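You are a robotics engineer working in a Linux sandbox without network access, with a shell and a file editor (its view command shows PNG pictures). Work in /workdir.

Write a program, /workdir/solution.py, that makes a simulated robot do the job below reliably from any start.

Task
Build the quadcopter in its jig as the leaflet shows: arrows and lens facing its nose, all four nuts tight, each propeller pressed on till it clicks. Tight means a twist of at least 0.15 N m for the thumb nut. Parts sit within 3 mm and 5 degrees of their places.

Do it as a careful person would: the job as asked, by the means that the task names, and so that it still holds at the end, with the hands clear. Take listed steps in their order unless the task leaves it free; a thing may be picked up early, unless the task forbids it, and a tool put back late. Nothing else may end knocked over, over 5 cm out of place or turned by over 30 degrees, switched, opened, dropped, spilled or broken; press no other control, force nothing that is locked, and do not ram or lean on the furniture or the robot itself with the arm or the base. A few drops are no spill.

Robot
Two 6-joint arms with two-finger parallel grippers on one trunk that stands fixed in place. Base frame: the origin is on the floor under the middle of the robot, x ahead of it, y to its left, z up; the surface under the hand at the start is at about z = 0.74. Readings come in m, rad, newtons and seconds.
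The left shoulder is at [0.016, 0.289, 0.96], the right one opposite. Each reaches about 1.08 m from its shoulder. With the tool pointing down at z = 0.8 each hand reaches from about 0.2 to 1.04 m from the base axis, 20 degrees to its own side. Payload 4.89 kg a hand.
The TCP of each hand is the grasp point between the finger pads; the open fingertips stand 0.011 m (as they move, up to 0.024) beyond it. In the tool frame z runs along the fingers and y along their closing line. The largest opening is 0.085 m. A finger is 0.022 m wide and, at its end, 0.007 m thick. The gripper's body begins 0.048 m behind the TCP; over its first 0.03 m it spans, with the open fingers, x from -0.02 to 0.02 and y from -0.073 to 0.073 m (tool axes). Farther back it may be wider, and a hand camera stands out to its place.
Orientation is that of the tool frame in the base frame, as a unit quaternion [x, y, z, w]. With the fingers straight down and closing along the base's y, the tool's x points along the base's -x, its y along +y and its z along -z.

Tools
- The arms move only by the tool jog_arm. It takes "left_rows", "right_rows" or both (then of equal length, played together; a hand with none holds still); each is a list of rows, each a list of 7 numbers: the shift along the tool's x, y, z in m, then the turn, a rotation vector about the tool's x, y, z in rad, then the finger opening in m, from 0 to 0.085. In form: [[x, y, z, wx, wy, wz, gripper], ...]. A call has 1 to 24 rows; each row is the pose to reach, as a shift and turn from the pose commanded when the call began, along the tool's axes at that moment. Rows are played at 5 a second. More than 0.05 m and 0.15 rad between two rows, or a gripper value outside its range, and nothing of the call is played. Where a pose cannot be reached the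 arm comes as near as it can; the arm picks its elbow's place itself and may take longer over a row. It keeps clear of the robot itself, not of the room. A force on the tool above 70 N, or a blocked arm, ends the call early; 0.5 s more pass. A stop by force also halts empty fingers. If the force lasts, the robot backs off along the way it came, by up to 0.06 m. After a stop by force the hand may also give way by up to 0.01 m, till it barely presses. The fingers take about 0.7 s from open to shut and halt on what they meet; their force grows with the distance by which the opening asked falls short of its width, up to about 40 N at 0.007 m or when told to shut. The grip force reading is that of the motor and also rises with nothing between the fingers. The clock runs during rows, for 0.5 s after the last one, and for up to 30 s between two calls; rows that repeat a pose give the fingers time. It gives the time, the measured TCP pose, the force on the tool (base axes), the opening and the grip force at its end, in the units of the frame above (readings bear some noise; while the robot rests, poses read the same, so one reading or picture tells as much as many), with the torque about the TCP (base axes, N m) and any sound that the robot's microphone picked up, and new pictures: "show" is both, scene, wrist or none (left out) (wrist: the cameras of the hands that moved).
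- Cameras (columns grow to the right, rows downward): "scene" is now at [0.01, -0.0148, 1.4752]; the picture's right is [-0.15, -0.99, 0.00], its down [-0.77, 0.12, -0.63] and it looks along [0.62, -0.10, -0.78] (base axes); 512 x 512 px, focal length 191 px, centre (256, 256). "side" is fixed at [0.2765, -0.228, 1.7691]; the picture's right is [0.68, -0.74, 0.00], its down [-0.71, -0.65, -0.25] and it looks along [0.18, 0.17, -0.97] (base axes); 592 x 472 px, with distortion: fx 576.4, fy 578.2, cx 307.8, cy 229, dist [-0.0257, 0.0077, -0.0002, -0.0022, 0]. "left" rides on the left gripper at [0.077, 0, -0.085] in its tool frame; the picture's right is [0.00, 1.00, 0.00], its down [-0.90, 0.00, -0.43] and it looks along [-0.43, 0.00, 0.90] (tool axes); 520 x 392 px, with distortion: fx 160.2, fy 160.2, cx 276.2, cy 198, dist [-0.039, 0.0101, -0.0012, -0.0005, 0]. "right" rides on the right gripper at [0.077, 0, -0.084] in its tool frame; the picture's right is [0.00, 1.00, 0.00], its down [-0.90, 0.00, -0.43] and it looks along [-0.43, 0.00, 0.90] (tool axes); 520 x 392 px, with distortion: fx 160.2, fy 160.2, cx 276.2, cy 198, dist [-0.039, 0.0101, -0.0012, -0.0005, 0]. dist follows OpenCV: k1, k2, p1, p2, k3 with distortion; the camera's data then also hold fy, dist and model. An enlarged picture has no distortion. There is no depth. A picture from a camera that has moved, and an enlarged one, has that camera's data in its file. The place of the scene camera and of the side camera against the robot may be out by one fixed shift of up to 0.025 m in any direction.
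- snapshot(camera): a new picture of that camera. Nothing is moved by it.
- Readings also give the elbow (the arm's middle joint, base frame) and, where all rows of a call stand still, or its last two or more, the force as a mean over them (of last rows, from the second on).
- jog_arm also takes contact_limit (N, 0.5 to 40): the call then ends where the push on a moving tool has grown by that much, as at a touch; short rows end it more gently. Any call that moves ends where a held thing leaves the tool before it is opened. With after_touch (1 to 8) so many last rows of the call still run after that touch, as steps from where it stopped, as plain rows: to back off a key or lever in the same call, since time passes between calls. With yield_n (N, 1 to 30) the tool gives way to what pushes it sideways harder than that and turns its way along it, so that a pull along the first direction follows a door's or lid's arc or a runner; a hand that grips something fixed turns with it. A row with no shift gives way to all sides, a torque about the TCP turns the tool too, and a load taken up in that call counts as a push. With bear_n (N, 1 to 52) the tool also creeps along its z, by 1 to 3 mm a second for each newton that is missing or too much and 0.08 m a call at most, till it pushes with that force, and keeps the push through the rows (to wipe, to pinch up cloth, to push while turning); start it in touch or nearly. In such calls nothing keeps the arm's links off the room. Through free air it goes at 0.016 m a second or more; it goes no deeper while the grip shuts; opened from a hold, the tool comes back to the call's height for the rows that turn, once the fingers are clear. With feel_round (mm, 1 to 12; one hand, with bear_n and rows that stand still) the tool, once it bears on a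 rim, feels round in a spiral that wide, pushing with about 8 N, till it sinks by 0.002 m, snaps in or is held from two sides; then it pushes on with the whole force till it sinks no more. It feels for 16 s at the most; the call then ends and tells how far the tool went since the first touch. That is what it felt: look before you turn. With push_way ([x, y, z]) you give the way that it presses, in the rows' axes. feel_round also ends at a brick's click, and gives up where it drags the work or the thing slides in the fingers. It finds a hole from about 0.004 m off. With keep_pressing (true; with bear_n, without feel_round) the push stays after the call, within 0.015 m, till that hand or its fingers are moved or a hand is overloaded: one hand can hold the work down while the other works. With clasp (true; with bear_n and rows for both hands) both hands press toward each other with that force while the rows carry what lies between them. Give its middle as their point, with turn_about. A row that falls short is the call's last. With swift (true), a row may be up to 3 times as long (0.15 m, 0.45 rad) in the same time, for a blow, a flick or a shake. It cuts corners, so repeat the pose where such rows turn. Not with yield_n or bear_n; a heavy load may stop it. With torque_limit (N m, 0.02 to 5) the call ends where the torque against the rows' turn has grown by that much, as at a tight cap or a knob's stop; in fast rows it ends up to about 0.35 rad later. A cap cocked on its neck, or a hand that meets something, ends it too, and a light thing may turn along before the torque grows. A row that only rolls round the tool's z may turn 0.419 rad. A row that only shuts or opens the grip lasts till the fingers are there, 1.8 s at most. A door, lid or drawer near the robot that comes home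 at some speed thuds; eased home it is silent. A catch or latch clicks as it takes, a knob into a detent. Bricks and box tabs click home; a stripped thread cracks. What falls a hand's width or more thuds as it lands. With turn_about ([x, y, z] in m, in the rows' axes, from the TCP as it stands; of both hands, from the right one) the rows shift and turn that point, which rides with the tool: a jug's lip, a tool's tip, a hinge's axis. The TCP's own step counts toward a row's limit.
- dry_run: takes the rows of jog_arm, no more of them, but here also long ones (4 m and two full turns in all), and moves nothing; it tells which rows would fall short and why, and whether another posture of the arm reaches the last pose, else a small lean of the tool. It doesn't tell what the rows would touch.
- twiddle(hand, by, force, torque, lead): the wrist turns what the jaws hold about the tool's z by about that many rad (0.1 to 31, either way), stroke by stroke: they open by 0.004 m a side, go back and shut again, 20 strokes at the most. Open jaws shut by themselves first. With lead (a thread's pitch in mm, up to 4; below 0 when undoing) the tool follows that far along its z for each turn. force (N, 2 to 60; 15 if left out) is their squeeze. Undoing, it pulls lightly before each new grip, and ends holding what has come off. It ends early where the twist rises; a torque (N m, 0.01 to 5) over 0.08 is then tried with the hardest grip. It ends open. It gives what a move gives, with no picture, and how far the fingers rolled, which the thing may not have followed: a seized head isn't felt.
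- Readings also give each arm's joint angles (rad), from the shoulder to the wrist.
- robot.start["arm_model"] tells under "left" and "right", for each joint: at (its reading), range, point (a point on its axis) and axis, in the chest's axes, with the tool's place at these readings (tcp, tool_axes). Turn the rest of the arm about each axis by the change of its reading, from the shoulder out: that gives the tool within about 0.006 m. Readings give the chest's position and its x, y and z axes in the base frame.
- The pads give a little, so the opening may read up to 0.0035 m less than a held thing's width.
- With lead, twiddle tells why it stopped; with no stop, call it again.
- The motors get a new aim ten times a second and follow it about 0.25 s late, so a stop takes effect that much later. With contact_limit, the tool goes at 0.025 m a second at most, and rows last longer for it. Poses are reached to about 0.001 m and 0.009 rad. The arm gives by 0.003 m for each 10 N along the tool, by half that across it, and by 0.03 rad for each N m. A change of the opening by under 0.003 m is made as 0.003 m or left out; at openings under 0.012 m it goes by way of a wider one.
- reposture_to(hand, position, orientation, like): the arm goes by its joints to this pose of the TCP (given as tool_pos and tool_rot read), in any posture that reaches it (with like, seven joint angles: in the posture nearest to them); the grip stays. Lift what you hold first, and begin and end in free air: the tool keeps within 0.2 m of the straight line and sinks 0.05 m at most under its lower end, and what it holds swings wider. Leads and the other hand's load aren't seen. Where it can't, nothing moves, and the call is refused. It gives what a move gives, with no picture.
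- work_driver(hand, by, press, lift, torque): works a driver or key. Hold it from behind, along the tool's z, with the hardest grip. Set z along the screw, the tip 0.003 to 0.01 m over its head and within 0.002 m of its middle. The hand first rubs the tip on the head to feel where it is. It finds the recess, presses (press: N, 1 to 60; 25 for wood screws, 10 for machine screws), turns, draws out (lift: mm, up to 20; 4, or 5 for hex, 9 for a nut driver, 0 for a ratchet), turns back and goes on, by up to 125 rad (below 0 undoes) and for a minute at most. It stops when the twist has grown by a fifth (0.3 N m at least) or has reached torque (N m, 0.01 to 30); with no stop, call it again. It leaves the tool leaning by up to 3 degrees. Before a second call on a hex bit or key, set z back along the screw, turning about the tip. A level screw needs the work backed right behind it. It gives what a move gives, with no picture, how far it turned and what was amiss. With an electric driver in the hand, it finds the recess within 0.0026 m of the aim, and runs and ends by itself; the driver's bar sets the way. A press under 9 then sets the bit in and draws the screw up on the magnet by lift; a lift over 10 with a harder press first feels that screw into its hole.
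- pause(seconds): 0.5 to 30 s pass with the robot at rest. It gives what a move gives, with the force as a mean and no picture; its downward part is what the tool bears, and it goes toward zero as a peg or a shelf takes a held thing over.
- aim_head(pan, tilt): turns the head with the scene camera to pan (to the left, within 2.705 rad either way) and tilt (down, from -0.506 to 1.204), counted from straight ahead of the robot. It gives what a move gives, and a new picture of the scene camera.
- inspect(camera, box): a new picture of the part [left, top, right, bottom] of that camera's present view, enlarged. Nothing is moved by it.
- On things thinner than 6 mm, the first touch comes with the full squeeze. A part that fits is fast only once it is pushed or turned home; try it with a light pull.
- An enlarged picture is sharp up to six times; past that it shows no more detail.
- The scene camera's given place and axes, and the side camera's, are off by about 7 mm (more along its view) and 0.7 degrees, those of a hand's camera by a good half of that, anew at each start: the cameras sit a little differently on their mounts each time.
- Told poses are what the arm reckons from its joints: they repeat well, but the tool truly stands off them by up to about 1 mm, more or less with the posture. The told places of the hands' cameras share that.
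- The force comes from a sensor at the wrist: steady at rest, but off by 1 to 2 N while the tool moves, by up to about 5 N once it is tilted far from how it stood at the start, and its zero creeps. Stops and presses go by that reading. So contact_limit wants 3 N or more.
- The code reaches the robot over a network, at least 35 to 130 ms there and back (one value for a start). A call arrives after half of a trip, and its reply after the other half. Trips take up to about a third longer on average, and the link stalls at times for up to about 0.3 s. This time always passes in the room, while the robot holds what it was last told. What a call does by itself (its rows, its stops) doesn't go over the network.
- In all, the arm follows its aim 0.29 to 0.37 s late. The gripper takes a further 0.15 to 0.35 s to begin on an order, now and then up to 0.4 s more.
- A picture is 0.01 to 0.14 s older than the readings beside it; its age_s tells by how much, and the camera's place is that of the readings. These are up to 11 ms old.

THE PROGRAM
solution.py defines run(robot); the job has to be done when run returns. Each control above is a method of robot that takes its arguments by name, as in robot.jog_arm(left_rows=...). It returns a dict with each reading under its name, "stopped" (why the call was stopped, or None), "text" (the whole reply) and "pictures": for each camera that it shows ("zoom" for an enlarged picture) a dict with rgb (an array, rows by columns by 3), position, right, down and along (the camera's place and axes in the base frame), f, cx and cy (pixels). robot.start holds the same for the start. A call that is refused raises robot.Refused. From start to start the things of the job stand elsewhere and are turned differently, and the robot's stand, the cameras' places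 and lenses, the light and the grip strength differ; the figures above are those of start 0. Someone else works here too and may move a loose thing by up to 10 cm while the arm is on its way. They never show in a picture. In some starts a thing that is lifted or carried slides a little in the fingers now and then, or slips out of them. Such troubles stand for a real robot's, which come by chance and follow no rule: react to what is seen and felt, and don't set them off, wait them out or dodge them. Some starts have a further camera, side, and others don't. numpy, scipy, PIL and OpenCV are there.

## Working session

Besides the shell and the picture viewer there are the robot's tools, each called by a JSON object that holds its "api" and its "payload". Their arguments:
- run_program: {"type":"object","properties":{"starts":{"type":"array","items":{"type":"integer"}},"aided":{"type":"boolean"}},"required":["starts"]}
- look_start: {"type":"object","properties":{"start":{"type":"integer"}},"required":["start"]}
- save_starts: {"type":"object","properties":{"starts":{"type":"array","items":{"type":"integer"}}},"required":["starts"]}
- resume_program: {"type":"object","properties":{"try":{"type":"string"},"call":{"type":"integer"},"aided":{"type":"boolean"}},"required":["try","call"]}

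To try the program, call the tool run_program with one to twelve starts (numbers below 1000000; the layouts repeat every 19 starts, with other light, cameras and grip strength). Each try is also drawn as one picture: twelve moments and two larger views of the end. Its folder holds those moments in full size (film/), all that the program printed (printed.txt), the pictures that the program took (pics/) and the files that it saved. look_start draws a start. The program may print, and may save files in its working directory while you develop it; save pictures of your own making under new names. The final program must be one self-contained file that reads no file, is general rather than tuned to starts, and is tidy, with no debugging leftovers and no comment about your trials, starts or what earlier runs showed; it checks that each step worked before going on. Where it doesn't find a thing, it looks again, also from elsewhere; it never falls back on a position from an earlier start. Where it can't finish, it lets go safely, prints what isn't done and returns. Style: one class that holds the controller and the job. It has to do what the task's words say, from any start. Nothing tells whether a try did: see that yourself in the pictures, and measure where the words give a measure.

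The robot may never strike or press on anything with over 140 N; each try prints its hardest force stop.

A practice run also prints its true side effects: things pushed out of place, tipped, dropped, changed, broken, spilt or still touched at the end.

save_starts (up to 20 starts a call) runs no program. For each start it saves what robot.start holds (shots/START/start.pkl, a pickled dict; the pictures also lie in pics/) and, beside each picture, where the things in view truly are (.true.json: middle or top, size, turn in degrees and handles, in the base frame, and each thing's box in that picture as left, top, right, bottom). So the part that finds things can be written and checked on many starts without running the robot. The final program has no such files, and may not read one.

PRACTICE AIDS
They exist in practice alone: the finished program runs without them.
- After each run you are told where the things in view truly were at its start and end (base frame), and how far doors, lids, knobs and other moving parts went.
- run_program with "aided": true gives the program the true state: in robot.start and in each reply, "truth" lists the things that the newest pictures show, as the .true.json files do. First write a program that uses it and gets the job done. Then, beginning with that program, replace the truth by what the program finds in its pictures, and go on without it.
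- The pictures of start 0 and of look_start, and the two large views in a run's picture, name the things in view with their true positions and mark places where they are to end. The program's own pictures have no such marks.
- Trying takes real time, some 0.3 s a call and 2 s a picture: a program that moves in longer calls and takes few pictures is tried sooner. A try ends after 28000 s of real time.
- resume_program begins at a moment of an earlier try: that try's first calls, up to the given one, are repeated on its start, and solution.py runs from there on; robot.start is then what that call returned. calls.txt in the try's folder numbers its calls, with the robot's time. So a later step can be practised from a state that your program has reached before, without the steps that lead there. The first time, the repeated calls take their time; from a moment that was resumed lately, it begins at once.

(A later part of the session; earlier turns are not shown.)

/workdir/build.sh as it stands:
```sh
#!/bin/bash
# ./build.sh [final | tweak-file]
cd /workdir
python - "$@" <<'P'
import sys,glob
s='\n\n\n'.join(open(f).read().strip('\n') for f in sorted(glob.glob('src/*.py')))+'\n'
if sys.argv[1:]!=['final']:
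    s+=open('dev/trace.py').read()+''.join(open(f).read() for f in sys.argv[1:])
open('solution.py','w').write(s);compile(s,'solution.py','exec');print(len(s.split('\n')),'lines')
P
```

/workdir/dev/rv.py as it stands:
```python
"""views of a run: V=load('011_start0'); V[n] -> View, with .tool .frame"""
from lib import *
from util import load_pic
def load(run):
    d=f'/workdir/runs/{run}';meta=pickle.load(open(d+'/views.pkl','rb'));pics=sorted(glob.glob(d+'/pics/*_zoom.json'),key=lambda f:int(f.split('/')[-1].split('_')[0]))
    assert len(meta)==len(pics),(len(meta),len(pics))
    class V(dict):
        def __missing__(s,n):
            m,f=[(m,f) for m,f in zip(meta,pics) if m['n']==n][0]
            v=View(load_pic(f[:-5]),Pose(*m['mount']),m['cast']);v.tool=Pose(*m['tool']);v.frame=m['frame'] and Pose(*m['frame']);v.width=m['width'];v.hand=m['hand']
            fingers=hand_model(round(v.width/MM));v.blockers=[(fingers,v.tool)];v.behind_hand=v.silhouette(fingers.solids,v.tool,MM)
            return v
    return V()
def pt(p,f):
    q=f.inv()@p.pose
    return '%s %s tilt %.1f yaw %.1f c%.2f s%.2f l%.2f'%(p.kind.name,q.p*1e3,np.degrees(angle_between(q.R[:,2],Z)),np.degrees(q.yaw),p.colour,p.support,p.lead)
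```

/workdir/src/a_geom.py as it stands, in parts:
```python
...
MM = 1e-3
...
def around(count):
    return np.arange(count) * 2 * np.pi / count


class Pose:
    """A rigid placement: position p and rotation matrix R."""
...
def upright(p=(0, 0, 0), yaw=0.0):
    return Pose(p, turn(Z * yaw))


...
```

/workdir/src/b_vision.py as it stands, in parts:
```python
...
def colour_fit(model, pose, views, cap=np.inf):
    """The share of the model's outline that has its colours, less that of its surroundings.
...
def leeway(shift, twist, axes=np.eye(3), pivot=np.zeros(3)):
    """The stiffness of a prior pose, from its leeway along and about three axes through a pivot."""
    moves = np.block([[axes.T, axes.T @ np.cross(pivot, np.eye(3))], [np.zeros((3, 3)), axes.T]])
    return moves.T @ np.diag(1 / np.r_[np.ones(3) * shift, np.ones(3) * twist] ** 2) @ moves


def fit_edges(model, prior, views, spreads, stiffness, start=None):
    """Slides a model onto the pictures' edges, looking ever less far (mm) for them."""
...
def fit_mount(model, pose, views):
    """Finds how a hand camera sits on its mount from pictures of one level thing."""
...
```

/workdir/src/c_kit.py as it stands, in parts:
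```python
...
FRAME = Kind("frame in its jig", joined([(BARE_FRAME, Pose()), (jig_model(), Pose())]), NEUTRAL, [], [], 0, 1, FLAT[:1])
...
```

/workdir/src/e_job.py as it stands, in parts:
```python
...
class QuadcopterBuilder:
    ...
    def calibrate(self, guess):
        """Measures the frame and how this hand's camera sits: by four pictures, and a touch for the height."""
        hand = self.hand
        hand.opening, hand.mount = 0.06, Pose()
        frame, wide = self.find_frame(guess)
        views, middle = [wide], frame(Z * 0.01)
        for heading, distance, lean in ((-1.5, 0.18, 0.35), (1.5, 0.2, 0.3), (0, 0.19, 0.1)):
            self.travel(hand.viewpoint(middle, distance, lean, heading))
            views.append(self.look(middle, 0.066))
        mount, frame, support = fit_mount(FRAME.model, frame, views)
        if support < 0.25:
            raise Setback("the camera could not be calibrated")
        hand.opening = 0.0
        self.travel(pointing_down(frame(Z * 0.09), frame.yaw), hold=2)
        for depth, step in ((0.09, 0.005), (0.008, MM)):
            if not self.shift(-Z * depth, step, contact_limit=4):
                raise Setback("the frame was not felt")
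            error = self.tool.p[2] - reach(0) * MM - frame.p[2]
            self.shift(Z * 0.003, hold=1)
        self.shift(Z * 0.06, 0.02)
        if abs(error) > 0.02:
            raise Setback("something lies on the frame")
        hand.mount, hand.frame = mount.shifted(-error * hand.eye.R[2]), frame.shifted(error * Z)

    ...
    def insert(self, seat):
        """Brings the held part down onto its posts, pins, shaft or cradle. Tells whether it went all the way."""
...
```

```bash
cd /workdir; head -14 runs/022_start265/log.txt | cut -c1-200; grep -h -i "calib" runs/022_start2*/log.txt | cut -c1-170 | head -8; ls runs/022_start265/*.jpg | head -4; grep -n "^def locate" -A42 src/c_kit.py | cut -c1-140; sed -n 40,60p src/d_bench.py
```

```text
  33.4 c15      # jog_arm {'contact_limit': 4} stopped in row 17 (right hand): touch tip z 767.9 F[0.4 0.4 0.9] w0.0 g20
  36.3 c17      # jog_arm {'contact_limit': 4} stopped in row 6 (right hand): touch tip z 768.1 F[-0.2  0.7  0.6] w0.0 g19
  38.6 c19   calibrated right mount [-0.5 -3.7  5.5] frame [460.7 -19.7 768.1] [  0.1  -0.  -90.1]
  42.3 c22     identify [  78.6 -289.6   -5.5] top plate [277.9 92.7 -2.9] tilt 0.1 yaw 90.1 c0.74 s0.59 l0.30
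  42.3 c23     identify [-129.7  -12.7   -5.5] speed controller [13.1 -129.2 -13.2] tilt 0.1 yaw 150.7 c0.85 s0.64 l0.11
  42.3 c24     identify [ 99.8 129.2  -5.5] flight controller [-129.3 100.3 -11.8] tilt 0.1 yaw 105.8 c0.83 s0.38 l0.10
  42.3 c25     identify [-166.  -261.7   -5.5] thumb nut [268.1 -167.0 -25.4] tilt 0.1 yaw 90.1 c0.91 s0.54 l0.17
  42.3 c26     identify [-133.4 -145.7   -5.5] thumb nut [147.1 -133.3 -25.1] tilt 0.1 yaw 90.1 c0.95 s0.58 l0.20
  42.3 c27     identify [ -73.6 -109.2   -5.5] thumb nut [109.2 -74.1 -13.5] tilt 0.1 yaw 90.1 c0.91 s0.67 l0.25
  42.3 c28     identify [-38.4   3.6  -5.5] thumb nut [-1.3 -32.3 0.6] tilt 109.4 yaw -95.5 c0.93 s0.50 l0.27
  42.3 c29     identify [  18.2 -107.2   -5.5] thumb nut [107.2 18.9 0.6] tilt 179.9 yaw -33.9 c0.94 s0.45 l0.08
  42.3 c30     identify [ -77.7 -251.5   -5.5] green propeller [255.9 -78.1 -4.8] tilt 0.1 yaw 0.2 c0.98 s0.43 l0.50
  42.3 c31     identify [ -37.1 -254.9   -5.5] green propeller [255.8 -38.3 -4.7] tilt 0.1 yaw 0.2 c0.98 s0.44 l0.51
  42.3 c32     identify [-118.6 -247.2   -5.5] orange propeller [255.4 -118.2 -4.1] tilt 0.1 yaw 179.8 c0.99 s0.49 l0.58
  35.9 c19   calibrated right mount [-2.1 -3.1 -1. ] frame [ 509.8 -119.6  767.5] [-0.1  0.  -0.4]
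  84.7 c57   calibrated left mount [ 2.6 -0.3 -1.8] frame [ 509.8 -120.   767.1] [-0.1  0.1 -0.3]
  36.2 c19   calibrated right mount [-0.7 -6.5 -0.1] frame [459.9  30.3 767.9] [-0.  -0.  -0.2]
  82.4 c54   calibrated left mount [-0.1 -5.3 -0.8] frame [460.7  29.  768.5] [-0.1 -0.1 -0.1]
  36.3 c19   calibrated right mount [-0.9 -2.6  7.3] frame [509.7  30.1 767.7] [ 0.  -0.1 -0.3]
  81.7 c52   calibrated left mount [4.2 0.3 1.3] frame [509.6  30.5 767.4] [ 0.  0. -0.]
  36.9 c19   calibrated right mount [ 1.7 -0.8 -3.4] frame [410.  -20.  767.7] [-0.   0.  -0.2]
  84.8 c55   calibrated left mount [0.  1.5 2.1] frame [409.7 -20.  767.7] [-0.  0. -0.]
runs/022_start265/s0022_id.jpg
runs/022_start265/s0023_id.jpg
runs/022_start265/s0024_id.jpg
runs/022_start265/s0025_id.jpg
279:def locate(kind, views, guess, ground, floors, known=()):
280-    """The part of that kind, above the ground, that best explains the pictures round a guess of its middle.
281-
282-    It is sought resting at each height in floors (None: at any height), and in the known poses.
283-    """
284-    model, stereo, found = kind.model, len(views) > 1, []
285-
286-    def refine(poses):
287-        colours = [colour_fit(model, pose, views) for pose in poses]
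288-        least = max(colours + [colour for _, colour, _, _ in found]) - 0.35
289-        for pose in (pose for pose, colour in zip(poses, colours) if colour > least):
290-            up, turns_left = kind.resting_side(pose)
291-            level = pose.turned(swing(pose.R @ up, Z), pose(model.centre))
292-            for_resting = 0.15 if stereo or turns_left else 0.27
293-            for start, twist, bonus in [(pose, 0.08, 0), (level, [0.002, 0.002, 0.05], for_resting)]:
294-                if angle_between(start.R @ up, pose.R @ up) < 0.45:
295-                    fitted, support = fit_edges(model, start, views, (1.5, 1, 0.6, 0.4),
296-                                                leeway([2 * MM, 2 * MM, 2 * MM if stereo else 0.5 * MM], twist))
297-                    colour = colour_fit(model, fitted, views)
298-                    sunk = np.clip((ground - fitted(model.corners)[:, 2].min()) / MM - 2, 0, 4)
299-                    found.append((colour + support + bonus - 0.15 * sunk, colour, support, fitted))
300-        return max(found, key=lambda entry: entry[0])
301-
302-    pose = refine([*known, *(pose for floor in floors for pose in
303-                             search_poses(model, views, guess, kind.first_turns, floor, axial=not kind.symmetry))])[3]
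304-    score, colour, support, pose = refine([pose @ guise for guise in kind.guises])
305-    rivals = [rival for rival, _, _, other in found if kind.turn_between(pose, other) > 0.6]
306-    if kind is SLEEVE and pose.R[2, 2] < 0:
307-        pose = pose.turned(pose.R[:, 0] * np.pi, pose(model.centre))
308-    if not kind.symmetry:
309-        pose = Pose(pose.p, turn(swing(Z, pose.R[:, 2])))
310-    return Part(kind, pose, colour, support, lead=score - max(rivals, default=0))
    SHAPE = np.array([950, 1300])

    def __init__(self, frame):
        self.origin = frame.p[:2] - [0.4, 0.65]
        self.mat_level = frame.p[2] - MAT_BELOW_FRAME
        self.table_level = self.mat_level - MAT_THICKNESS
        self.seen = np.zeros(self.SHAPE, bool)
        self.colours = np.full(self.SHAPE, KNOWN, np.uint8)
        outline = self.cells(frame(np.c_[oblong(*MAT_SIZE), np.zeros(4)]))[:, ::-1].copy()
        self.mat = cv2.fillConvexPoly(np.zeros(self.SHAPE, np.uint8), outline, 1) > 0
        self.ground = np.where(self.mat, self.mat_level, self.table_level).astype(np.float32)
        self.leaflet = np.zeros(self.SHAPE, np.float32)

    def cells(self, points):
        return np.clip((np.asarray(points)[..., :2] - self.origin) / MM, 0, self.SHAPE - 1).astype(np.int32)

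    def levels(self, point, radius):
        """The heights of the bench round a point, lowest first."""
        cells = self.cells(circle(radius, *point[:2], sides=8))
        return np.unique(self.ground[cells[:, 0], cells[:, 1]]).tolist()
```

```bash
cd /workdir/dev; cat > t_frame.py <<'E'
from rv import *
run=sys.argv[1]
meta=pickle.load(open(f'/workdir/runs/{run}/views.pkl','rb'));V=load(run)
ns=[m['n'] for m in meta[:4]];vs=[V[n] for n in ns]
ims=[cv2.resize(v.rgb[::-1,::-1,::-1].astype(np.uint8),(520,392)) for v in vs]
cv2.imwrite('../view/m.png',np.vstack([np.hstack(ims[:2]),np.hstack(ims[2:])]))
print([(m['n'],m['hand']) for m in meta[:6]])
E
python t_frame.py 022_start265
```

```text
[(6, 'right'), (8, 'right'), (11, 'right'), (13, 'right'), (21, 'right'), (22, 'right')]
```

View /workdir/view/m.png

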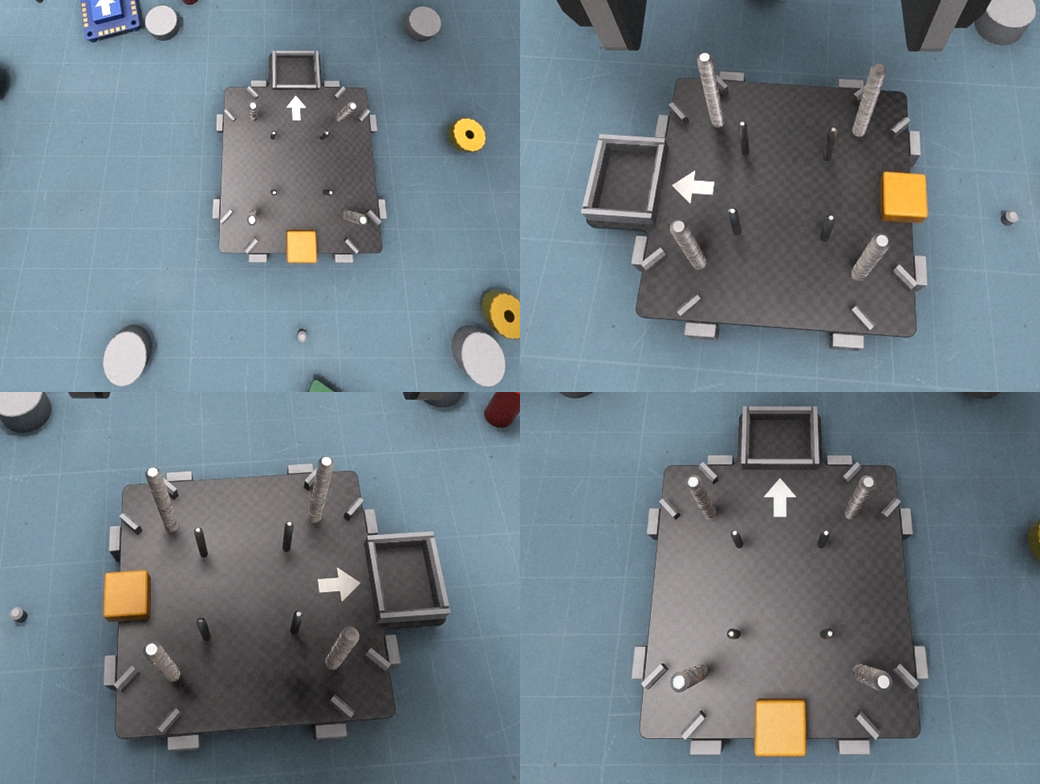

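```bash
cd /workdir/dev; cat > t_frame.py <<'E'
from rv import *
for run in sys.argv[1:]:
    try: meta=pickle.load(open(f'/workdir/runs/{run}/views.pkl','rb'));V=load(run)
    except Exception as e: continue
    for hand in ('right','left'):
        ms=[m for m in meta if m['hand']==hand];k=[i for i,m in enumerate(ms) if m['frame']][0]
        mount,frame=Pose(*ms[k]['mount']),Pose(*ms[k]['frame']);vs=[V[m['n']] for m in ms[k-4:k]]
        for v in vs: v.camera=v.told@mount;v.cast=np.asarray(ms[k]['cast'])
        ps=[frame@upright(yaw=y) for y in around(4)]
        c=np.array([colour_fit(FRAME.model,p,vs) for p in ps]);s=np.array([fit_edges(FRAME.model,p,vs,(.6,.4),leeway(.2*MM,.002))[1] for p in ps])
        t=c+s;print(run[-3:],hand[0],'%.3f %.3f %.3f'%(c[0]-c[1:].max(),s[0]-s[1:].max(),t[0]-t[1:].max()),flush=True)
E
(timeout 560 python t_frame.py $(cd ../runs; ls -d 022_start* 021_start*) > /tmp/fa.txt 2>&1 &  timeout 560 python t_frame.py $(cd ../runs; ls -d 019_start* 018_start*) > /tmp/fb.txt 2>&1; wait); cat /tmp/fa.txt /tmp/fb.txt | wc -l; for k in 3 4 5; do cat /tmp/fa.txt /tmp/fb.txt | sort -k$k -g | head -4 | tr '\n' '|'; echo; done;  cat /tmp/fa.txt /tmp/fb.txt | sort -k5 -g | sed -n '48p'
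```

```text
96
265 r -0.322 -0.008 -0.330|198 r 0.303 -0.020 0.283|266 r 0.303 0.011 0.314|249 l 0.308 0.002 0.311|
204 l 0.320 -0.026 0.298|243 r 0.319 -0.025 0.297|268 r 0.314 -0.023 0.296|270 r 0.316 -0.022 0.300|
265 r -0.322 -0.008 -0.330|198 r 0.303 -0.020 0.283|156 r 0.312 -0.018 0.296|268 r 0.314 -0.023 0.296|
203 r 0.316 -0.001 0.320
```

```bash
cd /workdir; python - <<'E'
import sys; sys.path.insert(0,'dev'); from ed import *
sub(J,'''        mount, frame, support = fit_mount(FRAME.model, frame, views)
''','''        _, frame, _ = fit_mount(FRAME.model, frame, views)
        ways_round = [frame @ upright(yaw=yaw) for yaw in around(4)]
        frame = max(ways_round, key=lambda pose: colour_fit(FRAME.model, pose, views))
        mount, frame, support = fit_mount(FRAME.model, frame, views)
''')
E
cd dev; timeout 500 python t_work3.py 022_start261 022_start263 022_start264 022_start267 022_start266 022_start270 022_start278 | grep -E "^(7|8|9|10|11|12) |k (7|8|9|10|11|12) " | cut -c1-150; cd ..; for s in 261 263 264 267; do grep -E "TILT" runs/022_start$s/log.txt | cut -c8-; done; for r in runs/022_start*; do awk '/ == /{c=($0 ~ /camera/)} c&&/lowered/{printf "%s ", $5} c&&/examine/{printf "| %s %s %s %s ",$4,$6,$7,$8}' $r/log.txt; echo; done
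```

```text
022_start261 c499 k 12 old [ 0.3 -0. ] new [ 1.7 -0.6] tilt [-0.3 -0.7] z 0.5
022_start264 c651 k 12 old [0.3 0.3] new [ 1.6 -1.4] tilt [-0.8 -0.6] z -0.2
022_start267 c642 k 12 old [ 0.2 -0.3] new [ 1.7 -0.5] tilt [-0.1 -0.8] z 0.4
022_start266 c355 k 8 old [ 0.3 -3.4] new [-0.2 -2. ] tilt [-1.3  0.1] z 1.6
022_start266 c472 k 12 old [0.4 0.2] new [ 1.7 -2.1] tilt [-1.1 -0.7] z -0.5
022_start270 c344 k 7 old [-3.9  0.2] new [-4.   0.4] tilt [0.1 1.9] z 1.7
022_start278 c302 k 7 old [-4.   0.3] new [-3.5  0.2] tilt [-0.   1.6] z 1.6
7 11 mean [-0.61  0.17  0.01  0.28  0.83] sd [1.56 0.23 0.11 0.72 0.5 ] max [4.  0.5 0.3 1.9 1.7]
8 9 mean [-0.04 -0.2  -0.21  0.04  0.85] sd [0.31 0.73 0.5  0.08 0.37] max [0.6 2.  1.3 0.1 1.6]
9 8 mean [-0.09  0.27  0.02  0.04  0.72] sd [0.48 0.22 0.13 0.09 0.14] max [0.9 0.6 0.2 0.1 1. ]
10 9 mean [-0.17  0.16  0.04  0.02  1.03] sd [0.28 0.17 0.1  0.08 0.38] max [0.6 0.4 0.2 0.1 1.8]
11 9 mean [-0.03  0.22  0.07  0.02  0.84] sd [0.24 0.28 0.16 0.22 0.41] max [0.5 0.9 0.3 0.4 1.8]
12 7 mean [ 1.14 -0.87 -0.46 -0.4   0.19] sd [0.75 0.64 0.36 0.41 0.43] max [1.7 2.1 1.1 0.8 0.8]
c334    TILT [-2.8  0.   0. ]
c416    TILT [-2.  0.  0.]
c387    TILT [-2.5  0.   0. ]
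c454    TILT [-1.6 -2.   0. ]
-0.9 | OK [55.6 -0.4 0.0] 
-1.2 | OK [55.2 0.4 0.0] 
-1.5 | OK [54.9 0.5 0.0] 
-1.6 | OK [55.3 -0.1 0.0] 
-0.6 | DOUBT [56.8 0.2 0.0] | OK [55.3 -0.2 -0.8] 

-1.5 | OK [55.6 -0.1 -0.0] 
6.3 -2.3 | DOUBT [57.2 -0.7 0.0] | OK [56.1 -1.1 -1.0] 
-2.0 | DOUBT [56.6 0.4 0.0] | OK [56.2 0.1 -0.9] 
-1.2 | OK [55.6 -0.1 0.0] 
5.7 -3.0 | OK [55.0 -0.2 0.0] 
-1.0 | OK [54.8 0.0 0.0] 
```

```bash
cd /workdir; ./build.sh
```

```text
2248 lines
```

{"api": "run_program", "payload": {"starts": [271,272,273,274,275,276,277,284,285,281,297,283]}}

```text
start 271: the program ran to its end; ended at 1678 s after 698 calls; force stops 0; side effects: none; picture: runs/023_start271/film.png
truly, at the start (base frame, m): motor arm middle [0.352, 0.181, 0.778], turned -90.0 degrees; spacer sleeve middle [0.493, 0.006, 0.766], turned -135.0 degrees; motor arm middle [0.404, 0.181, 0.778], turned -90.0 degrees; spacer sleeve middle [0.594, -0.074, 0.766], turned 3.0 degrees; motor arm middle [0.456, 0.181, 0.778], turned -90.0 degrees; spacer sleeve middle [0.624, 0.239, 0.752], turned -112.0 degrees; motor arm middle [0.508, 0.181, 0.778], turned -90.0 degrees; spacer sleeve middle [0.608, 0.024, 0.766], turned -60.0 degrees; speed controller middle [0.507, -0.198, 0.761], turned 155.0 degrees; flight controller middle [0.661, -0.317, 0.748], turned -106.0 degrees; flight camera middle [0.596, -0.178, 0.767], turned -79.0 degrees; top plate middle [0.555, -0.35, 0.767], turned -90.0 degrees; thumb nut middle [0.397, 0.06, 0.761], turned 158.0 degrees; push-on propeller middle [0.342, -0.326, 0.77], turned -90.0 degrees; thumb nut middle [0.366, -0.098, 0.761], turned 100.0 degrees; push-on propeller middle [0.382, -0.326, 0.77], turned -90.0 degrees
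truly, at the end (base frame, m): motor arm middle [0.399, -0.008, 0.784], turned 135.0 degrees; spacer sleeve middle [0.488, -0.043, 0.786], turned -112.0 degrees; motor arm middle [0.399, -0.132, 0.784], turned -134.0 degrees; spacer sleeve middle [0.487, -0.097, 0.786], turned -12.0 degrees; motor arm middle [0.522, -0.008, 0.784], turned 45.0 degrees; spacer sleeve middle [0.433, -0.043, 0.786], turned -112.0 degrees; motor arm middle [0.523, -0.132, 0.784], turned -45.0 degrees; spacer sleeve middle [0.433, -0.097, 0.786], turned -60.0 degrees; speed controller middle [0.46, -0.069, 0.774], turned -90.0 degrees; flight controller middle [0.46, -0.07, 0.784], turned -90.0 degrees; flight camera middle [0.521, -0.069, 0.78], turned -90.0 degrees; top plate middle [0.461, -0.07, 0.804], turned -90.0 degrees; thumb nut middle [0.434, -0.043, 0.808], turned 90.0 degrees; push-on propeller middle [0.369, 0.022, 0.802], turned -44.0 degrees; thumb nut middle [0.488, -0.097, 0.808], turned 32.0 degrees; push-on propeller middle [0.37, -0.162, 0.802], turned -135.0 degrees
The quadcopter is built.

start 272: the program ran to its end; ended at 1832 s after 762 calls; force stops 0; side effects: none; picture: runs/023_start272/film.png
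truly, at the start (base frame, m): motor arm middle [0.402, 0.231, 0.778], turned -90.0 degrees; spacer sleeve middle [0.342, 0.151, 0.752], turned -46.0 degrees; motor arm middle [0.454, 0.231, 0.778], turned -90.0 degrees; spacer sleeve middle [0.603, 0.127, 0.766], turned -97.0 degrees; motor arm middle [0.506, 0.231, 0.778], turned -90.0 degrees; spacer sleeve middle [0.639, 0.242, 0.766], turned -151.0 degrees; motor arm middle [0.558, 0.231, 0.778], turned -90.0 degrees; spacer sleeve middle [0.592, 0.265, 0.766], turned -90.0 degrees; speed controller middle [0.381, -0.158, 0.761], turned -139.0 degrees; flight controller middle [0.645, 0.019, 0.762], turned -177.0 degrees; flight camera middle [0.659, -0.103, 0.767], turned 21.0 degrees; top plate middle [0.605, -0.3, 0.767], turned -90.0 degrees; thumb nut middle [0.326, 0.015, 0.747], turned -175.0 degrees; push-on propeller middle [0.392, -0.276, 0.77], turned -90.0 degrees; thumb nut middle [0.551, 0.142, 0.761], turned 53.0 degrees; push-on propeller middle [0.432, -0.276, 0.77], turned -90.0 degrees
truly, at the end (base frame, m): motor arm middle [0.448, 0.042, 0.784], turned 136.0 degrees; spacer sleeve middle [0.537, -0.046, 0.786], turned -45.0 degrees; motor arm middle [0.448, -0.082, 0.784], turned -134.0 degrees; spacer sleeve middle [0.538, 0.007, 0.786], turned -37.0 degrees; motor arm middle [0.573, -0.082, 0.784], turned -44.0 degrees; spacer sleeve middle [0.483, -0.047, 0.786], turned -129.0 degrees; motor arm middle [0.573, 0.043, 0.784], turned 46.0 degrees; spacer sleeve middle [0.484, 0.008, 0.786], turned -100.0 degrees; speed controller middle [0.51, -0.02, 0.774], turned -91.0 degrees; flight controller middle [0.51, -0.02, 0.784], turned -91.0 degrees; flight camera middle [0.571,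 -0.021, 0.78], turned -91.0 degrees; top plate middle [0.511, -0.019, 0.804], turned -91.0 degrees; thumb nut middle [0.537, -0.047, 0.808], turned 133.0 degrees; push-on propeller middle [0.418, 0.072, 0.802], turned -45.0 degrees; thumb nut middle [0.484, 0.008, 0.808], turned 12.0 degrees; push-on propeller middle [0.419, -0.113, 0.802], turned -136.0 degrees
Setback: the thumb nut is no longer where it was
The quadcopter is built.

start 273: the program ran to its end; ended at 1885 s after 823 calls; force stops 0; side effects: none; picture: runs/023_start273/film.png
truly, at the start (base frame, m): motor arm middle [0.352, 0.281, 0.778], turned -90.0 degrees; spacer sleeve middle [0.439, 0.361, 0.766], turned 6.0 degrees; motor arm middle [0.404, 0.281, 0.778], turned -90.0 degrees; spacer sleeve middle [0.605, 0.264, 0.766], turned 76.0 degrees; motor arm middle [0.456, 0.281, 0.778], turned -90.0 degrees; spacer sleeve middle [0.541, 0.144, 0.766], turned 149.0 degrees; motor arm middle [0.508, 0.281, 0.778], turned -90.0 degrees; spacer sleeve middle [0.602, 0.202, 0.766], turned -12.0 degrees; speed controller middle [0.403, -0.069, 0.761], turned 144.0 degrees; flight controller middle [0.644, -0.266, 0.748], turned -56.0 degrees; flight camera middle [0.64, -0.003, 0.752], turned -63.0 degrees; top plate middle [0.555, -0.25, 0.767], turned -90.0 degrees; thumb nut middle [0.381, 0.06, 0.761], turned 131.0 degrees; push-on propeller middle [0.342, -0.226, 0.77], turned -90.0 degrees; thumb nut middle [0.456, 0.196, 0.761], turned -74.0 degrees; push-on propeller middle [0.382, -0.226, 0.77], turned -90.0 degrees
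truly, at the end (base frame, m): motor arm middle [0.399, 0.092, 0.784], turned 134.0 degrees; spacer sleeve middle [0.434, 0.058, 0.786], turned -23.0 degrees; motor arm middle [0.398, -0.031, 0.784], turned -135.0 degrees; spacer sleeve middle [0.432, 0.003, 0.786], turned 95.0 degrees; motor arm middle [0.522, -0.032, 0.784], turned -45.0 degrees; spacer sleeve middle [0.487, 0.057, 0.786], turned 160.0 degrees; motor arm middle [0.522, 0.092, 0.784], turned 45.0 degrees; spacer sleeve middle [0.487, 0.003, 0.786], turned -11.0 degrees; speed controller middle [0.46, 0.03, 0.774], turned -91.0 degrees; flight controller middle [0.46, 0.03, 0.784], turned -91.0 degrees; flight camera middle [0.52, 0.029, 0.78], turned -91.0 degrees; top plate middle [0.46, 0.031, 0.804], turned -90.0 degrees; thumb nut middle [0.487, 0.003, 0.808], turned 79.0 degrees; push-on propeller middle [0.369, 0.123, 0.802], turned -45.0 degrees; thumb nut middle [0.433, 0.057, 0.808], turned -110.0 degrees; push-on propeller middle [0.368, -0.061, 0.802], turned -136.0 degrees
Setback: the thumb nut was not gripped squarely
The quadcopter is built.

start 274: the program ran to its end; ended at 2025 s after 860 calls; force stops 0; side effects: none; picture: runs/023_start274/film.png
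truly, at the start (base frame, m): motor arm middle [0.452, 0.231, 0.778], turned -90.0 degrees; spacer sleeve middle [0.731, 0.325, 0.752], turned 13.0 degrees; motor arm middle [0.504, 0.231, 0.778], turned -90.0 degrees; spacer sleeve middle [0.722, -0.088, 0.752], turned 41.0 degrees; motor arm middle [0.556, 0.231, 0.778], turned -90.0 degrees; spacer sleeve middle [0.645, -0.095, 0.766], turned 134.0 degrees; motor arm middle [0.608, 0.231, 0.778], turned -90.0 degrees; spacer sleeve middle [0.742, 0.239, 0.752], turned -67.0 degrees; speed controller middle [0.545, -0.119, 0.761], turned 125.0 degrees; flight controller middle [0.756, -0.294, 0.748], turned -41.0 degrees; flight camera middle [0.673, 0.117, 0.767], turned 111.0 degrees; top plate middle [0.655, -0.3, 0.767], turned -90.0 degrees; thumb nut middle [0.621, 0.057, 0.761], turned -174.0 degrees; push-on propeller middle [0.442, -0.276, 0.77], turned -90.0 degrees; thumb nut middle [0.368, 0.106, 0.747], turned -7.0 degrees; push-on propeller middle [0.482, -0.276, 0.77], turned -90.0 degrees
truly, at the end (base frame, m): motor arm middle [0.498, 0.041, 0.784], turned 135.0 degrees; spacer sleeve middle [0.587, -0.047, 0.786], turned -13.0 degrees; motor arm middle [0.499, -0.082, 0.784], turned -134.0 degrees; spacer sleeve middle [0.533, 0.007, 0.786], turned 11.0 degrees; motor arm middle [0.622, -0.082, 0.784], turned -44.0 degrees; spacer sleeve middle [0.533, -0.047, 0.786], turned -174.0 degrees; motor arm middle [0.621, 0.042, 0.784], turned 46.0 degrees; spacer sleeve middle [0.588, 0.006, 0.786], turned -66.0 degrees; speed controller middle [0.56, -0.02, 0.774], turned -90.0 degrees; flight controller middle [0.56, -0.02, 0.784], turned -90.0 degrees; flight camera middle [0.62, -0.02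, 0.78], turned -90.0 degrees; top plate middle [0.56, -0.021, 0.804], turned -90.0 degrees; thumb nut middle [0.587, 0.006, 0.808], turned 128.0 degrees; push-on propeller middle [0.468, 0.071, 0.802], turned -45.0 degrees; thumb nut middle [0.533, 0.007, 0.808], turned 54.0 degrees; push-on propeller middle [0.469, -0.113, 0.802], turned -135.0 degrees
The quadcopter is built.

start 275: the program ran to its end; ended at 1821 s after 804 calls; force stops 0; side effects: none; picture: runs/023_start275/film.png
truly, at the start (base frame, m): motor arm middle [0.402, 0.181, 0.778], turned -90.0 degrees; spacer sleeve middle [0.427, 0.089, 0.766], turned 101.0 degrees; motor arm middle [0.454, 0.181, 0.778], turned -90.0 degrees; spacer sleeve middle [0.619, 0.082, 0.766], turned 108.0 degrees; motor arm middle [0.506, 0.181, 0.778], turned -90.0 degrees; spacer sleeve middle [0.631, 0.05, 0.766], turned 86.0 degrees; motor arm middle [0.558, 0.181, 0.778], turned -90.0 degrees; spacer sleeve middle [0.616, -0.188, 0.766], turned -94.0 degrees; speed controller middle [0.506, -0.164, 0.761], turned -140.0 degrees; flight controller middle [0.669, -0.22, 0.756], turned 5.0 degrees; flight camera middle [0.68, -0.141, 0.753], turned 20.0 degrees; top plate middle [0.605, -0.35, 0.767], turned -90.0 degrees; thumb nut middle [0.402, -0.206, 0.761], turned 177.0 degrees; push-on propeller middle [0.392, -0.326, 0.77], turned -90.0 degrees; thumb nut middle [0.337, 0.192, 0.747], turned 51.0 degrees; push-on propeller middle [0.432, -0.326, 0.77], turned -90.0 degrees
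truly, at the end (base frame, m): motor arm middle [0.449, -0.008, 0.784], turned 135.0 degrees; spacer sleeve middle [0.483, -0.096, 0.786], turned 132.0 degrees; motor arm middle [0.449, -0.131, 0.784], turned -134.0 degrees; spacer sleeve middle [0.484, -0.042, 0.786], turned 91.0 degrees; motor arm middle [0.572, -0.132, 0.784], turned -46.0 degrees; spacer sleeve middle [0.538, -0.043, 0.786], turned 69.0 degrees; motor arm middle [0.572, -0.008, 0.784], turned 44.0 degrees; spacer sleeve middle [0.538, -0.096, 0.786], turned -116.0 degrees; speed controller middle [0.51, -0.069, 0.774], turned -90.0 degrees; flight controller middle [0.51, -0.069, 0.784], turned -90.0 degrees; flight camera middle [0.57, -0.069, 0.78], turned -90.0 degrees; top plate middle [0.511, -0.069, 0.804], turned -90.0 degrees; thumb nut middle [0.537, -0.096, 0.808], turned 78.0 degrees; push-on propeller middle [0.419, 0.023, 0.802], turned -43.0 degrees; thumb nut middle [0.483, -0.042, 0.808], turned -1.0 degrees; push-on propeller middle [0.42, -0.162, 0.802], turned -135.0 degrees
Setback: the thumb nut is no longer where it was
The quadcopter is built.

start 276: the program ran to its end; ended at 1855 s after 824 calls; force stops 0; side effects: none; picture: runs/023_start276/film.png
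truly, at the start (base frame, m): motor arm middle [0.402, 0.181, 0.778], turned -90.0 degrees; spacer sleeve middle [0.358, 0.075, 0.766], turned -146.0 degrees; motor arm middle [0.454, 0.181, 0.778], turned -90.0 degrees; spacer sleeve middle [0.592, 0.087, 0.766], turned 53.0 degrees; motor arm middle [0.506, 0.181, 0.778], turned -90.0 degrees; spacer sleeve middle [0.682, 0.009, 0.752], turned 136.0 degrees; motor arm middle [0.558, 0.181, 0.778], turned -90.0 degrees; spacer sleeve middle [0.599, -0.03, 0.766], turned -97.0 degrees; speed controller middle [0.573, -0.206, 0.761], turned 155.0 degrees; flight controller middle [0.644, -0.142, 0.762], turned 150.0 degrees; flight camera middle [0.624, 0.024, 0.767], turned 141.0 degrees; top plate middle [0.605, -0.35, 0.767], turned -90.0 degrees; thumb nut middle [0.493, 0.053, 0.761], turned 81.0 degrees; push-on propeller middle [0.392, -0.326, 0.77], turned -90.0 degrees; thumb nut middle [0.584, -0.144, 0.761], turned -113.0 degrees; push-on propeller middle [0.432, -0.326, 0.77], turned -90.0 degrees
truly, at the end (base frame, m): motor arm middle [0.448, -0.008, 0.784], turned 135.0 degrees; spacer sleeve middle [0.483, -0.096, 0.786], turned -78.0 degrees; motor arm middle [0.448, -0.132, 0.784], turned -134.0 degrees; spacer sleeve middle [0.483, -0.042, 0.786], turned 53.0 degrees; motor arm middle [0.572, -0.132, 0.784], turned -45.0 degrees; spacer sleeve middle [0.537, -0.097, 0.786], turned 106.0 degrees; motor arm middle [0.572, -0.008, 0.784], turned 45.0 degrees; spacer sleeve middle [0.538, -0.044, 0.786], turned -54.0 degrees; speed controller middle [0.51, -0.069, 0.774], turned -91.0 degrees; flight controller middle [0.51, -0.07, 0.784], turned -91.0 degrees; flight camera middle [0.57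, -0.07, 0.78], turned -91.0 degrees; top plate middle [0.51, -0.069, 0.804], turned -91.0 degrees; thumb nut middle [0.483, -0.096, 0.808], turned 43.0 degrees; push-on propeller middle [0.418, 0.022, 0.802], turned -45.0 degrees; thumb nut middle [0.537, -0.097, 0.808], turned 166.0 degrees; push-on propeller middle [0.419, -0.163, 0.802], turned -135.0 degrees
Setback: the flight controller slipped out of the fingers
Setback: the orange propeller is no longer where it was
The quadcopter is built.

start 277: the program ran to its end; ended at 1985 s after 869 calls; force stops 0; side effects: none; picture: runs/023_start277/film.png
truly, at the start (base frame, m): motor arm middle [0.402, 0.281, 0.778], turned -90.0 degrees; spacer sleeve middle [0.357, 0.24, 0.766], turned 64.0 degrees; motor arm middle [0.454, 0.281, 0.778], turned -90.0 degrees; spacer sleeve middle [0.644, 0.148, 0.766], turned -144.0 degrees; motor arm middle [0.506, 0.281, 0.778], turned -90.0 degrees; spacer sleeve middle [0.641, 0.328, 0.766], turned -16.0 degrees; motor arm middle [0.558, 0.281, 0.778], turned -90.0 degrees; spacer sleeve middle [0.682, 0.072, 0.752], turned -97.0 degrees; speed controller middle [0.459, 0.152, 0.761], turned -165.0 degrees; flight controller middle [0.653, -0.115, 0.762], turned 116.0 degrees; flight camera middle [0.702, -0.034, 0.752], turned -86.0 degrees; top plate middle [0.605, -0.25, 0.767], turned -90.0 degrees; thumb nut middle [0.54, -0.117, 0.761], turned 4.0 degrees; push-on propeller middle [0.392, -0.226, 0.77], turned -90.0 degrees; thumb nut middle [0.333, -0.198, 0.747], turned -94.0 degrees; push-on propeller middle [0.432, -0.226, 0.77], turned -90.0 degrees
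truly, at the end (base frame, m): motor arm middle [0.448, 0.092, 0.784], turned 136.0 degrees; spacer sleeve middle [0.483, 0.003, 0.786], turned 78.0 degrees; motor arm middle [0.448, -0.031, 0.784], turned -135.0 degrees; spacer sleeve middle [0.537, 0.057, 0.786], turned -145.0 degrees; motor arm middle [0.572, -0.032, 0.784], turned -46.0 degrees; spacer sleeve middle [0.483, 0.058, 0.786], turned -31.0 degrees; motor arm middle [0.572, 0.092, 0.784], turned 46.0 degrees; spacer sleeve middle [0.537, 0.003, 0.786], turned -97.0 degrees; speed controller middle [0.51, 0.03, 0.774], turned -91.0 degrees; flight controller middle [0.51, 0.03, 0.784], turned -91.0 degrees; flight camera middle [0.57, 0.03, 0.78], turned -91.0 degrees; top plate middle [0.51, 0.03, 0.804], turned -90.0 degrees; thumb nut middle [0.537, 0.057, 0.808], turned -30.0 degrees; push-on propeller middle [0.418, 0.122, 0.802], turned -44.0 degrees; thumb nut middle [0.483, 0.004, 0.808], turned -126.0 degrees; push-on propeller middle [0.418, -0.061, 0.802], turned -135.0 degrees
Setback: the flight controller was not gripped squarely
The quadcopter is built.

start 284: the program ran to its end; ended at 1990 s after 847 calls; force stops 0; side effects: none; picture: runs/023_start284/film.png
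truly, at the start (base frame, m): motor arm middle [0.352, 0.231, 0.778], turned -90.0 degrees; spacer sleeve middle [0.557, 0.338, 0.752], turned -32.0 degrees; motor arm middle [0.404, 0.231, 0.778], turned -90.0 degrees; spacer sleeve middle [0.63, 0.092, 0.752], turned -130.0 degrees; motor arm middle [0.456, 0.231, 0.778], turned -90.0 degrees; spacer sleeve middle [0.575, 0.055, 0.766], turned 136.0 degrees; motor arm middle [0.508, 0.231, 0.778], turned -90.0 degrees; spacer sleeve middle [0.623, 0.054, 0.752], turned -16.0 degrees; speed controller middle [0.331, -0.033, 0.761], turned -29.0 degrees; flight controller middle [0.562, 0.111, 0.762], turned -74.0 degrees; flight camera middle [0.637, -0.027, 0.752], turned -135.0 degrees; top plate middle [0.555, -0.3, 0.767], turned -90.0 degrees; thumb nut middle [0.293, -0.289, 0.747], turned 121.0 degrees; push-on propeller middle [0.342, -0.276, 0.77], turned -90.0 degrees; thumb nut middle [0.386, -0.129, 0.761], turned -143.0 degrees; push-on propeller middle [0.382, -0.276, 0.77], turned -90.0 degrees
truly, at the end (base frame, m): motor arm middle [0.398, 0.043, 0.784], turned 136.0 degrees; spacer sleeve middle [0.433, 0.008, 0.786], turned -49.0 degrees; motor arm middle [0.398, -0.081, 0.784], turned -134.0 degrees; spacer sleeve middle [0.432, -0.046, 0.786], turned -102.0 degrees; motor arm middle [0.522, -0.081, 0.784], turned -44.0 degrees; spacer sleeve middle [0.487, 0.008, 0.786], turned -177.0 degrees; motor arm middle [0.522, 0.043, 0.784], turned 45.0 degrees; spacer sleeve middle [0.487, -0.047, 0.786], turned -16.0 degrees; speed controller middle [0.46, -0.019, 0.774], turned -91.0 degrees; flight controller middle [0.459, -0.019, 0.784], turned -91.0 degrees; flight camera middle [0.52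, -0.02, 0.78], turned -91.0 degrees; top plate middle [0.459, -0.019, 0.804], turned -90.0 degrees; thumb nut middle [0.433, 0.008, 0.808], turned 67.0 degrees; push-on propeller middle [0.368, 0.072, 0.802], turned -45.0 degrees; thumb nut middle [0.487, -0.046, 0.808], turned -177.0 degrees; push-on propeller middle [0.368, -0.111, 0.802], turned -135.0 degrees
Setback: the thumb nut is no longer where it was
The quadcopter is built.

start 285: the program ran to its end; ended at 1827 s after 770 calls; force stops 0; side effects: none; picture: runs/023_start285/film.png
truly, at the start (base frame, m): motor arm middle [0.402, 0.131, 0.778], turned -90.0 degrees; spacer sleeve middle [0.494, -0.04, 0.766], turned 149.0 degrees; motor arm middle [0.454, 0.131, 0.778], turned -90.0 degrees; spacer sleeve middle [0.694, 0.16, 0.752], turned -63.0 degrees; motor arm middle [0.506, 0.131, 0.778], turned -90.0 degrees; spacer sleeve middle [0.685, 0.001, 0.752], turned -56.0 degrees; motor arm middle [0.558, 0.131, 0.778], turned -90.0 degrees; spacer sleeve middle [0.683, 0.072, 0.752], turned 150.0 degrees; speed controller middle [0.407, -0.262, 0.761], turned -73.0 degrees; flight controller middle [0.634, -0.19, 0.762], turned 38.0 degrees; flight camera middle [0.689, -0.388, 0.753], turned 52.0 degrees; top plate middle [0.605, -0.4, 0.767], turned -90.0 degrees; thumb nut middle [0.336, -0.241, 0.747], turned -122.0 degrees; push-on propeller middle [0.392, -0.376, 0.77], turned -90.0 degrees; thumb nut middle [0.471, 0.039, 0.761], turned -77.0 degrees; push-on propeller middle [0.432, -0.376, 0.77], turned -90.0 degrees
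truly, at the end (base frame, m): motor arm middle [0.449, -0.182, 0.784], turned -134.0 degrees; spacer sleeve middle [0.538, -0.093, 0.786], turned 128.0 degrees; motor arm middle [0.448, -0.058, 0.784], turned 136.0 degrees; spacer sleeve middle [0.483, -0.093, 0.786], turned -77.0 degrees; motor arm middle [0.572, -0.181, 0.784], turned -45.0 degrees; spacer sleeve middle [0.537, -0.146, 0.786], turned -101.0 degrees; motor arm middle [0.572, -0.058, 0.784], turned 46.0 degrees; spacer sleeve middle [0.484, -0.147, 0.786], turned -178.0 degrees; speed controller middle [0.511, -0.12, 0.774], turned -90.0 degrees; flight controller middle [0.51, -0.12, 0.784], turned -90.0 degrees; flight camera middle [0.571, -0.119, 0.78], turned -90.0 degrees; top plate middle [0.511, -0.12, 0.804], turned -90.0 degrees; thumb nut middle [0.484, -0.147, 0.808], turned -161.0 degrees; push-on propeller middle [0.418, -0.028, 0.802], turned -45.0 degrees; thumb nut middle [0.484, -0.093, 0.808], turned -122.0 degrees; push-on propeller middle [0.419, -0.212, 0.802], turned 44.0 degrees
Setback: the speed controller slipped out of the fingers
Setback: the front right arm has shifted in the fingers
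Setback: the motor arm slipped out of the fingers
The quadcopter is built.

start 281: the program ran to its end; ended at 1865 s after 806 calls; force stops 0; side effects: none; picture: runs/023_start281/film.png
truly, at the start (base frame, m): motor arm middle [0.402, 0.281, 0.778], turned -90.0 degrees; spacer sleeve middle [0.47, 0.199, 0.766], turned -141.0 degrees; motor arm middle [0.454, 0.281, 0.778], turned -90.0 degrees; spacer sleeve middle [0.68, 0.337, 0.746], turned 96.0 degrees; motor arm middle [0.506, 0.281, 0.778], turned -90.0 degrees; spacer sleeve middle [0.687, -0.042, 0.752], turned -70.0 degrees; motor arm middle [0.558, 0.281, 0.778], turned -90.0 degrees; spacer sleeve middle [0.664, 0.172, 0.766], turned 148.0 degrees; speed controller middle [0.578, -0.34, 0.755], turned 23.0 degrees; flight controller middle [0.663, -0.093, 0.757], turned -9.0 degrees; flight camera middle [0.614, -0.109, 0.767], turned -78.0 degrees; top plate middle [0.605, -0.25, 0.767], turned -90.0 degrees; thumb nut middle [0.335, 0.279, 0.747], turned 178.0 degrees; push-on propeller middle [0.392, -0.226, 0.77], turned -90.0 degrees; thumb nut middle [0.356, 0.21, 0.761], turned -177.0 degrees; push-on propeller middle [0.432, -0.226, 0.77], turned -90.0 degrees
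truly, at the end (base frame, m): motor arm middle [0.449, 0.092, 0.784], turned 136.0 degrees; spacer sleeve middle [0.538, 0.003, 0.786], turned -140.0 degrees; motor arm middle [0.449, -0.032, 0.784], turned -134.0 degrees; spacer sleeve middle [0.483, 0.058, 0.786], turned 18.0 degrees; motor arm middle [0.572, 0.092, 0.784], turned 45.0 degrees; spacer sleeve middle [0.538, 0.058, 0.786], turned -55.0 degrees; motor arm middle [0.573, -0.031, 0.784], turned -45.0 degrees; spacer sleeve middle [0.484, 0.003, 0.786], turned 163.0 degrees; speed controller middle [0.51, 0.03, 0.774], turned -90.0 degrees; flight controller middle [0.511, 0.03, 0.784], turned -90.0 degrees; flight camera middle [0.571, 0.031, 0.78], turned -90.0 degrees; top plate middle [0.51, 0.031, 0.804], turned -90.0 degrees; thumb nut middle [0.484, 0.058, 0.808], turned 120.0 degrees; push-on propeller middle [0.418, 0.121, 0.802], turned -45.0 degrees; thumb nut middle [0.484, 0.004, 0.808], turned 144.0 degrees; push-on propeller middle [0.419, -0.062, 0.802], turned -135.0 degrees
The quadcopter is built.

start 297: the program ran to its end; ended at 1939 s after 845 calls; force stops 0; side effects: none; picture: runs/023_start297/film.png
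truly, at the start (base frame, m): motor arm middle [0.302, 0.131, 0.778], turned -90.0 degrees; spacer sleeve middle [0.578, 0.183, 0.746], turned -91.0 degrees; motor arm middle [0.354, 0.131, 0.778], turned -90.0 degrees; spacer sleeve middle [0.549, -0.023, 0.766], turned 36.0 degrees; motor arm middle [0.406, 0.131, 0.778], turned -90.0 degrees; spacer sleeve middle [0.577, -0.056, 0.752], turned 25.0 degrees; motor arm middle [0.458, 0.131, 0.778], turned -90.0 degrees; spacer sleeve middle [0.501, 0.042, 0.766], turned -48.0 degrees; speed controller middle [0.441, -0.247, 0.761], turned -96.0 degrees; flight controller middle [0.577, -0.301, 0.756], turned -66.0 degrees; flight camera middle [0.529, -0.185, 0.767], turned -1.0 degrees; top plate middle [0.505, -0.4, 0.767], turned -90.0 degrees; thumb nut middle [0.283, 0.03, 0.761], turned 134.0 degrees; push-on propeller middle [0.292, -0.376, 0.77], turned -90.0 degrees; thumb nut middle [0.245, -0.311, 0.749], turned -127.0 degrees; push-on propeller middle [0.332, -0.376, 0.77], turned -90.0 degrees
truly, at the end (base frame, m): motor arm middle [0.348, -0.058, 0.784], turned 135.0 degrees; spacer sleeve middle [0.383, -0.093, 0.786], turned -100.0 degrees; motor arm middle [0.348, -0.182, 0.784], turned -134.0 degrees; spacer sleeve middle [0.437, -0.092, 0.786], turned 36.0 degrees; motor arm middle [0.472, -0.182, 0.784], turned -45.0 degrees; spacer sleeve middle [0.437, -0.147, 0.786], turned -21.0 degrees; motor arm middle [0.472, -0.059, 0.784], turned 45.0 degrees; spacer sleeve middle [0.382, -0.146, 0.786], turned -45.0 degrees; speed controller middle [0.409, -0.12, 0.774], turned -90.0 degrees; flight controller middle [0.41, -0.12, 0.784], turned -90.0 degrees; flight camera middle [0.47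, -0.12, 0.78], turned -90.0 degrees; top plate middle [0.41, -0.119, 0.804], turned -90.0 degrees; thumb nut middle [0.437, -0.093, 0.808], turned 79.0 degrees; push-on propeller middle [0.318, -0.028, 0.802], turned 135.0 degrees; thumb nut middle [0.383, -0.147, 0.808], turned 150.0 degrees; push-on propeller middle [0.318, -0.213, 0.802], turned 45.0 degrees
The quadcopter is built.

start 283: the program ran to its end; ended at 2102 s after 901 calls; force stops 0; side effects: none; picture: runs/023_start283/film.png
truly, at the start (base frame, m): motor arm middle [0.352, 0.331, 0.778], turned -90.0 degrees; spacer sleeve middle [0.609, 0.412, 0.766], turned -108.0 degrees; motor arm middle [0.404, 0.331, 0.778], turned -90.0 degrees; spacer sleeve middle [0.632, 0.142, 0.746], turned -89.0 degrees; motor arm middle [0.456, 0.331, 0.778], turned -90.0 degrees; spacer sleeve middle [0.597, 0.217, 0.766], turned -12.0 degrees; motor arm middle [0.508, 0.331, 0.778], turned -90.0 degrees; spacer sleeve middle [0.671, 0.324, 0.752], turned 13.0 degrees; speed controller middle [0.489, -0.046, 0.761], turned -153.0 degrees; flight controller middle [0.613, 0.074, 0.756], turned 87.0 degrees; flight camera middle [0.67, -0.048, 0.753], turned -56.0 degrees; top plate middle [0.555, -0.2, 0.767], turned -90.0 degrees; thumb nut middle [0.288, 0.17, 0.747], turned -118.0 degrees; push-on propeller middle [0.342, -0.176, 0.77], turned -90.0 degrees; thumb nut middle [0.294, -0.082, 0.747], turned -138.0 degrees; push-on propeller middle [0.382, -0.176, 0.77], turned -90.0 degrees
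truly, at the end (base frame, m): motor arm middle [0.398, 0.141, 0.784], turned 135.0 degrees; spacer sleeve middle [0.434, 0.107, 0.786], turned -141.0 degrees; motor arm middle [0.398, 0.019, 0.784], turned -136.0 degrees; spacer sleeve middle [0.487, 0.107, 0.786], turned -38.0 degrees; motor arm middle [0.522, 0.018, 0.784], turned -44.0 degrees; spacer sleeve middle [0.487, 0.053, 0.786], turned -10.0 degrees; motor arm middle [0.522, 0.142, 0.784], turned 46.0 degrees; spacer sleeve middle [0.433, 0.053, 0.786], turned 27.0 degrees; speed controller middle [0.461, 0.08, 0.774], turned -90.0 degrees; flight controller middle [0.46, 0.079, 0.784], turned -90.0 degrees; flight camera middle [0.521, 0.079, 0.78], turned -90.0 degrees; top plate middle [0.46, 0.08, 0.804], turned -90.0 degrees; thumb nut middle [0.433, 0.107, 0.808], turned -153.0 degrees; push-on propeller middle [0.368, 0.171, 0.802], turned -45.0 degrees; thumb nut middle [0.487, 0.053, 0.808], turned -178.0 degrees; push-on propeller middle [0.368, -0.011, 0.802], turned -135.0 degrees
Setback: the sleeve slipped out of the fingers
The quadcopter is built.
```

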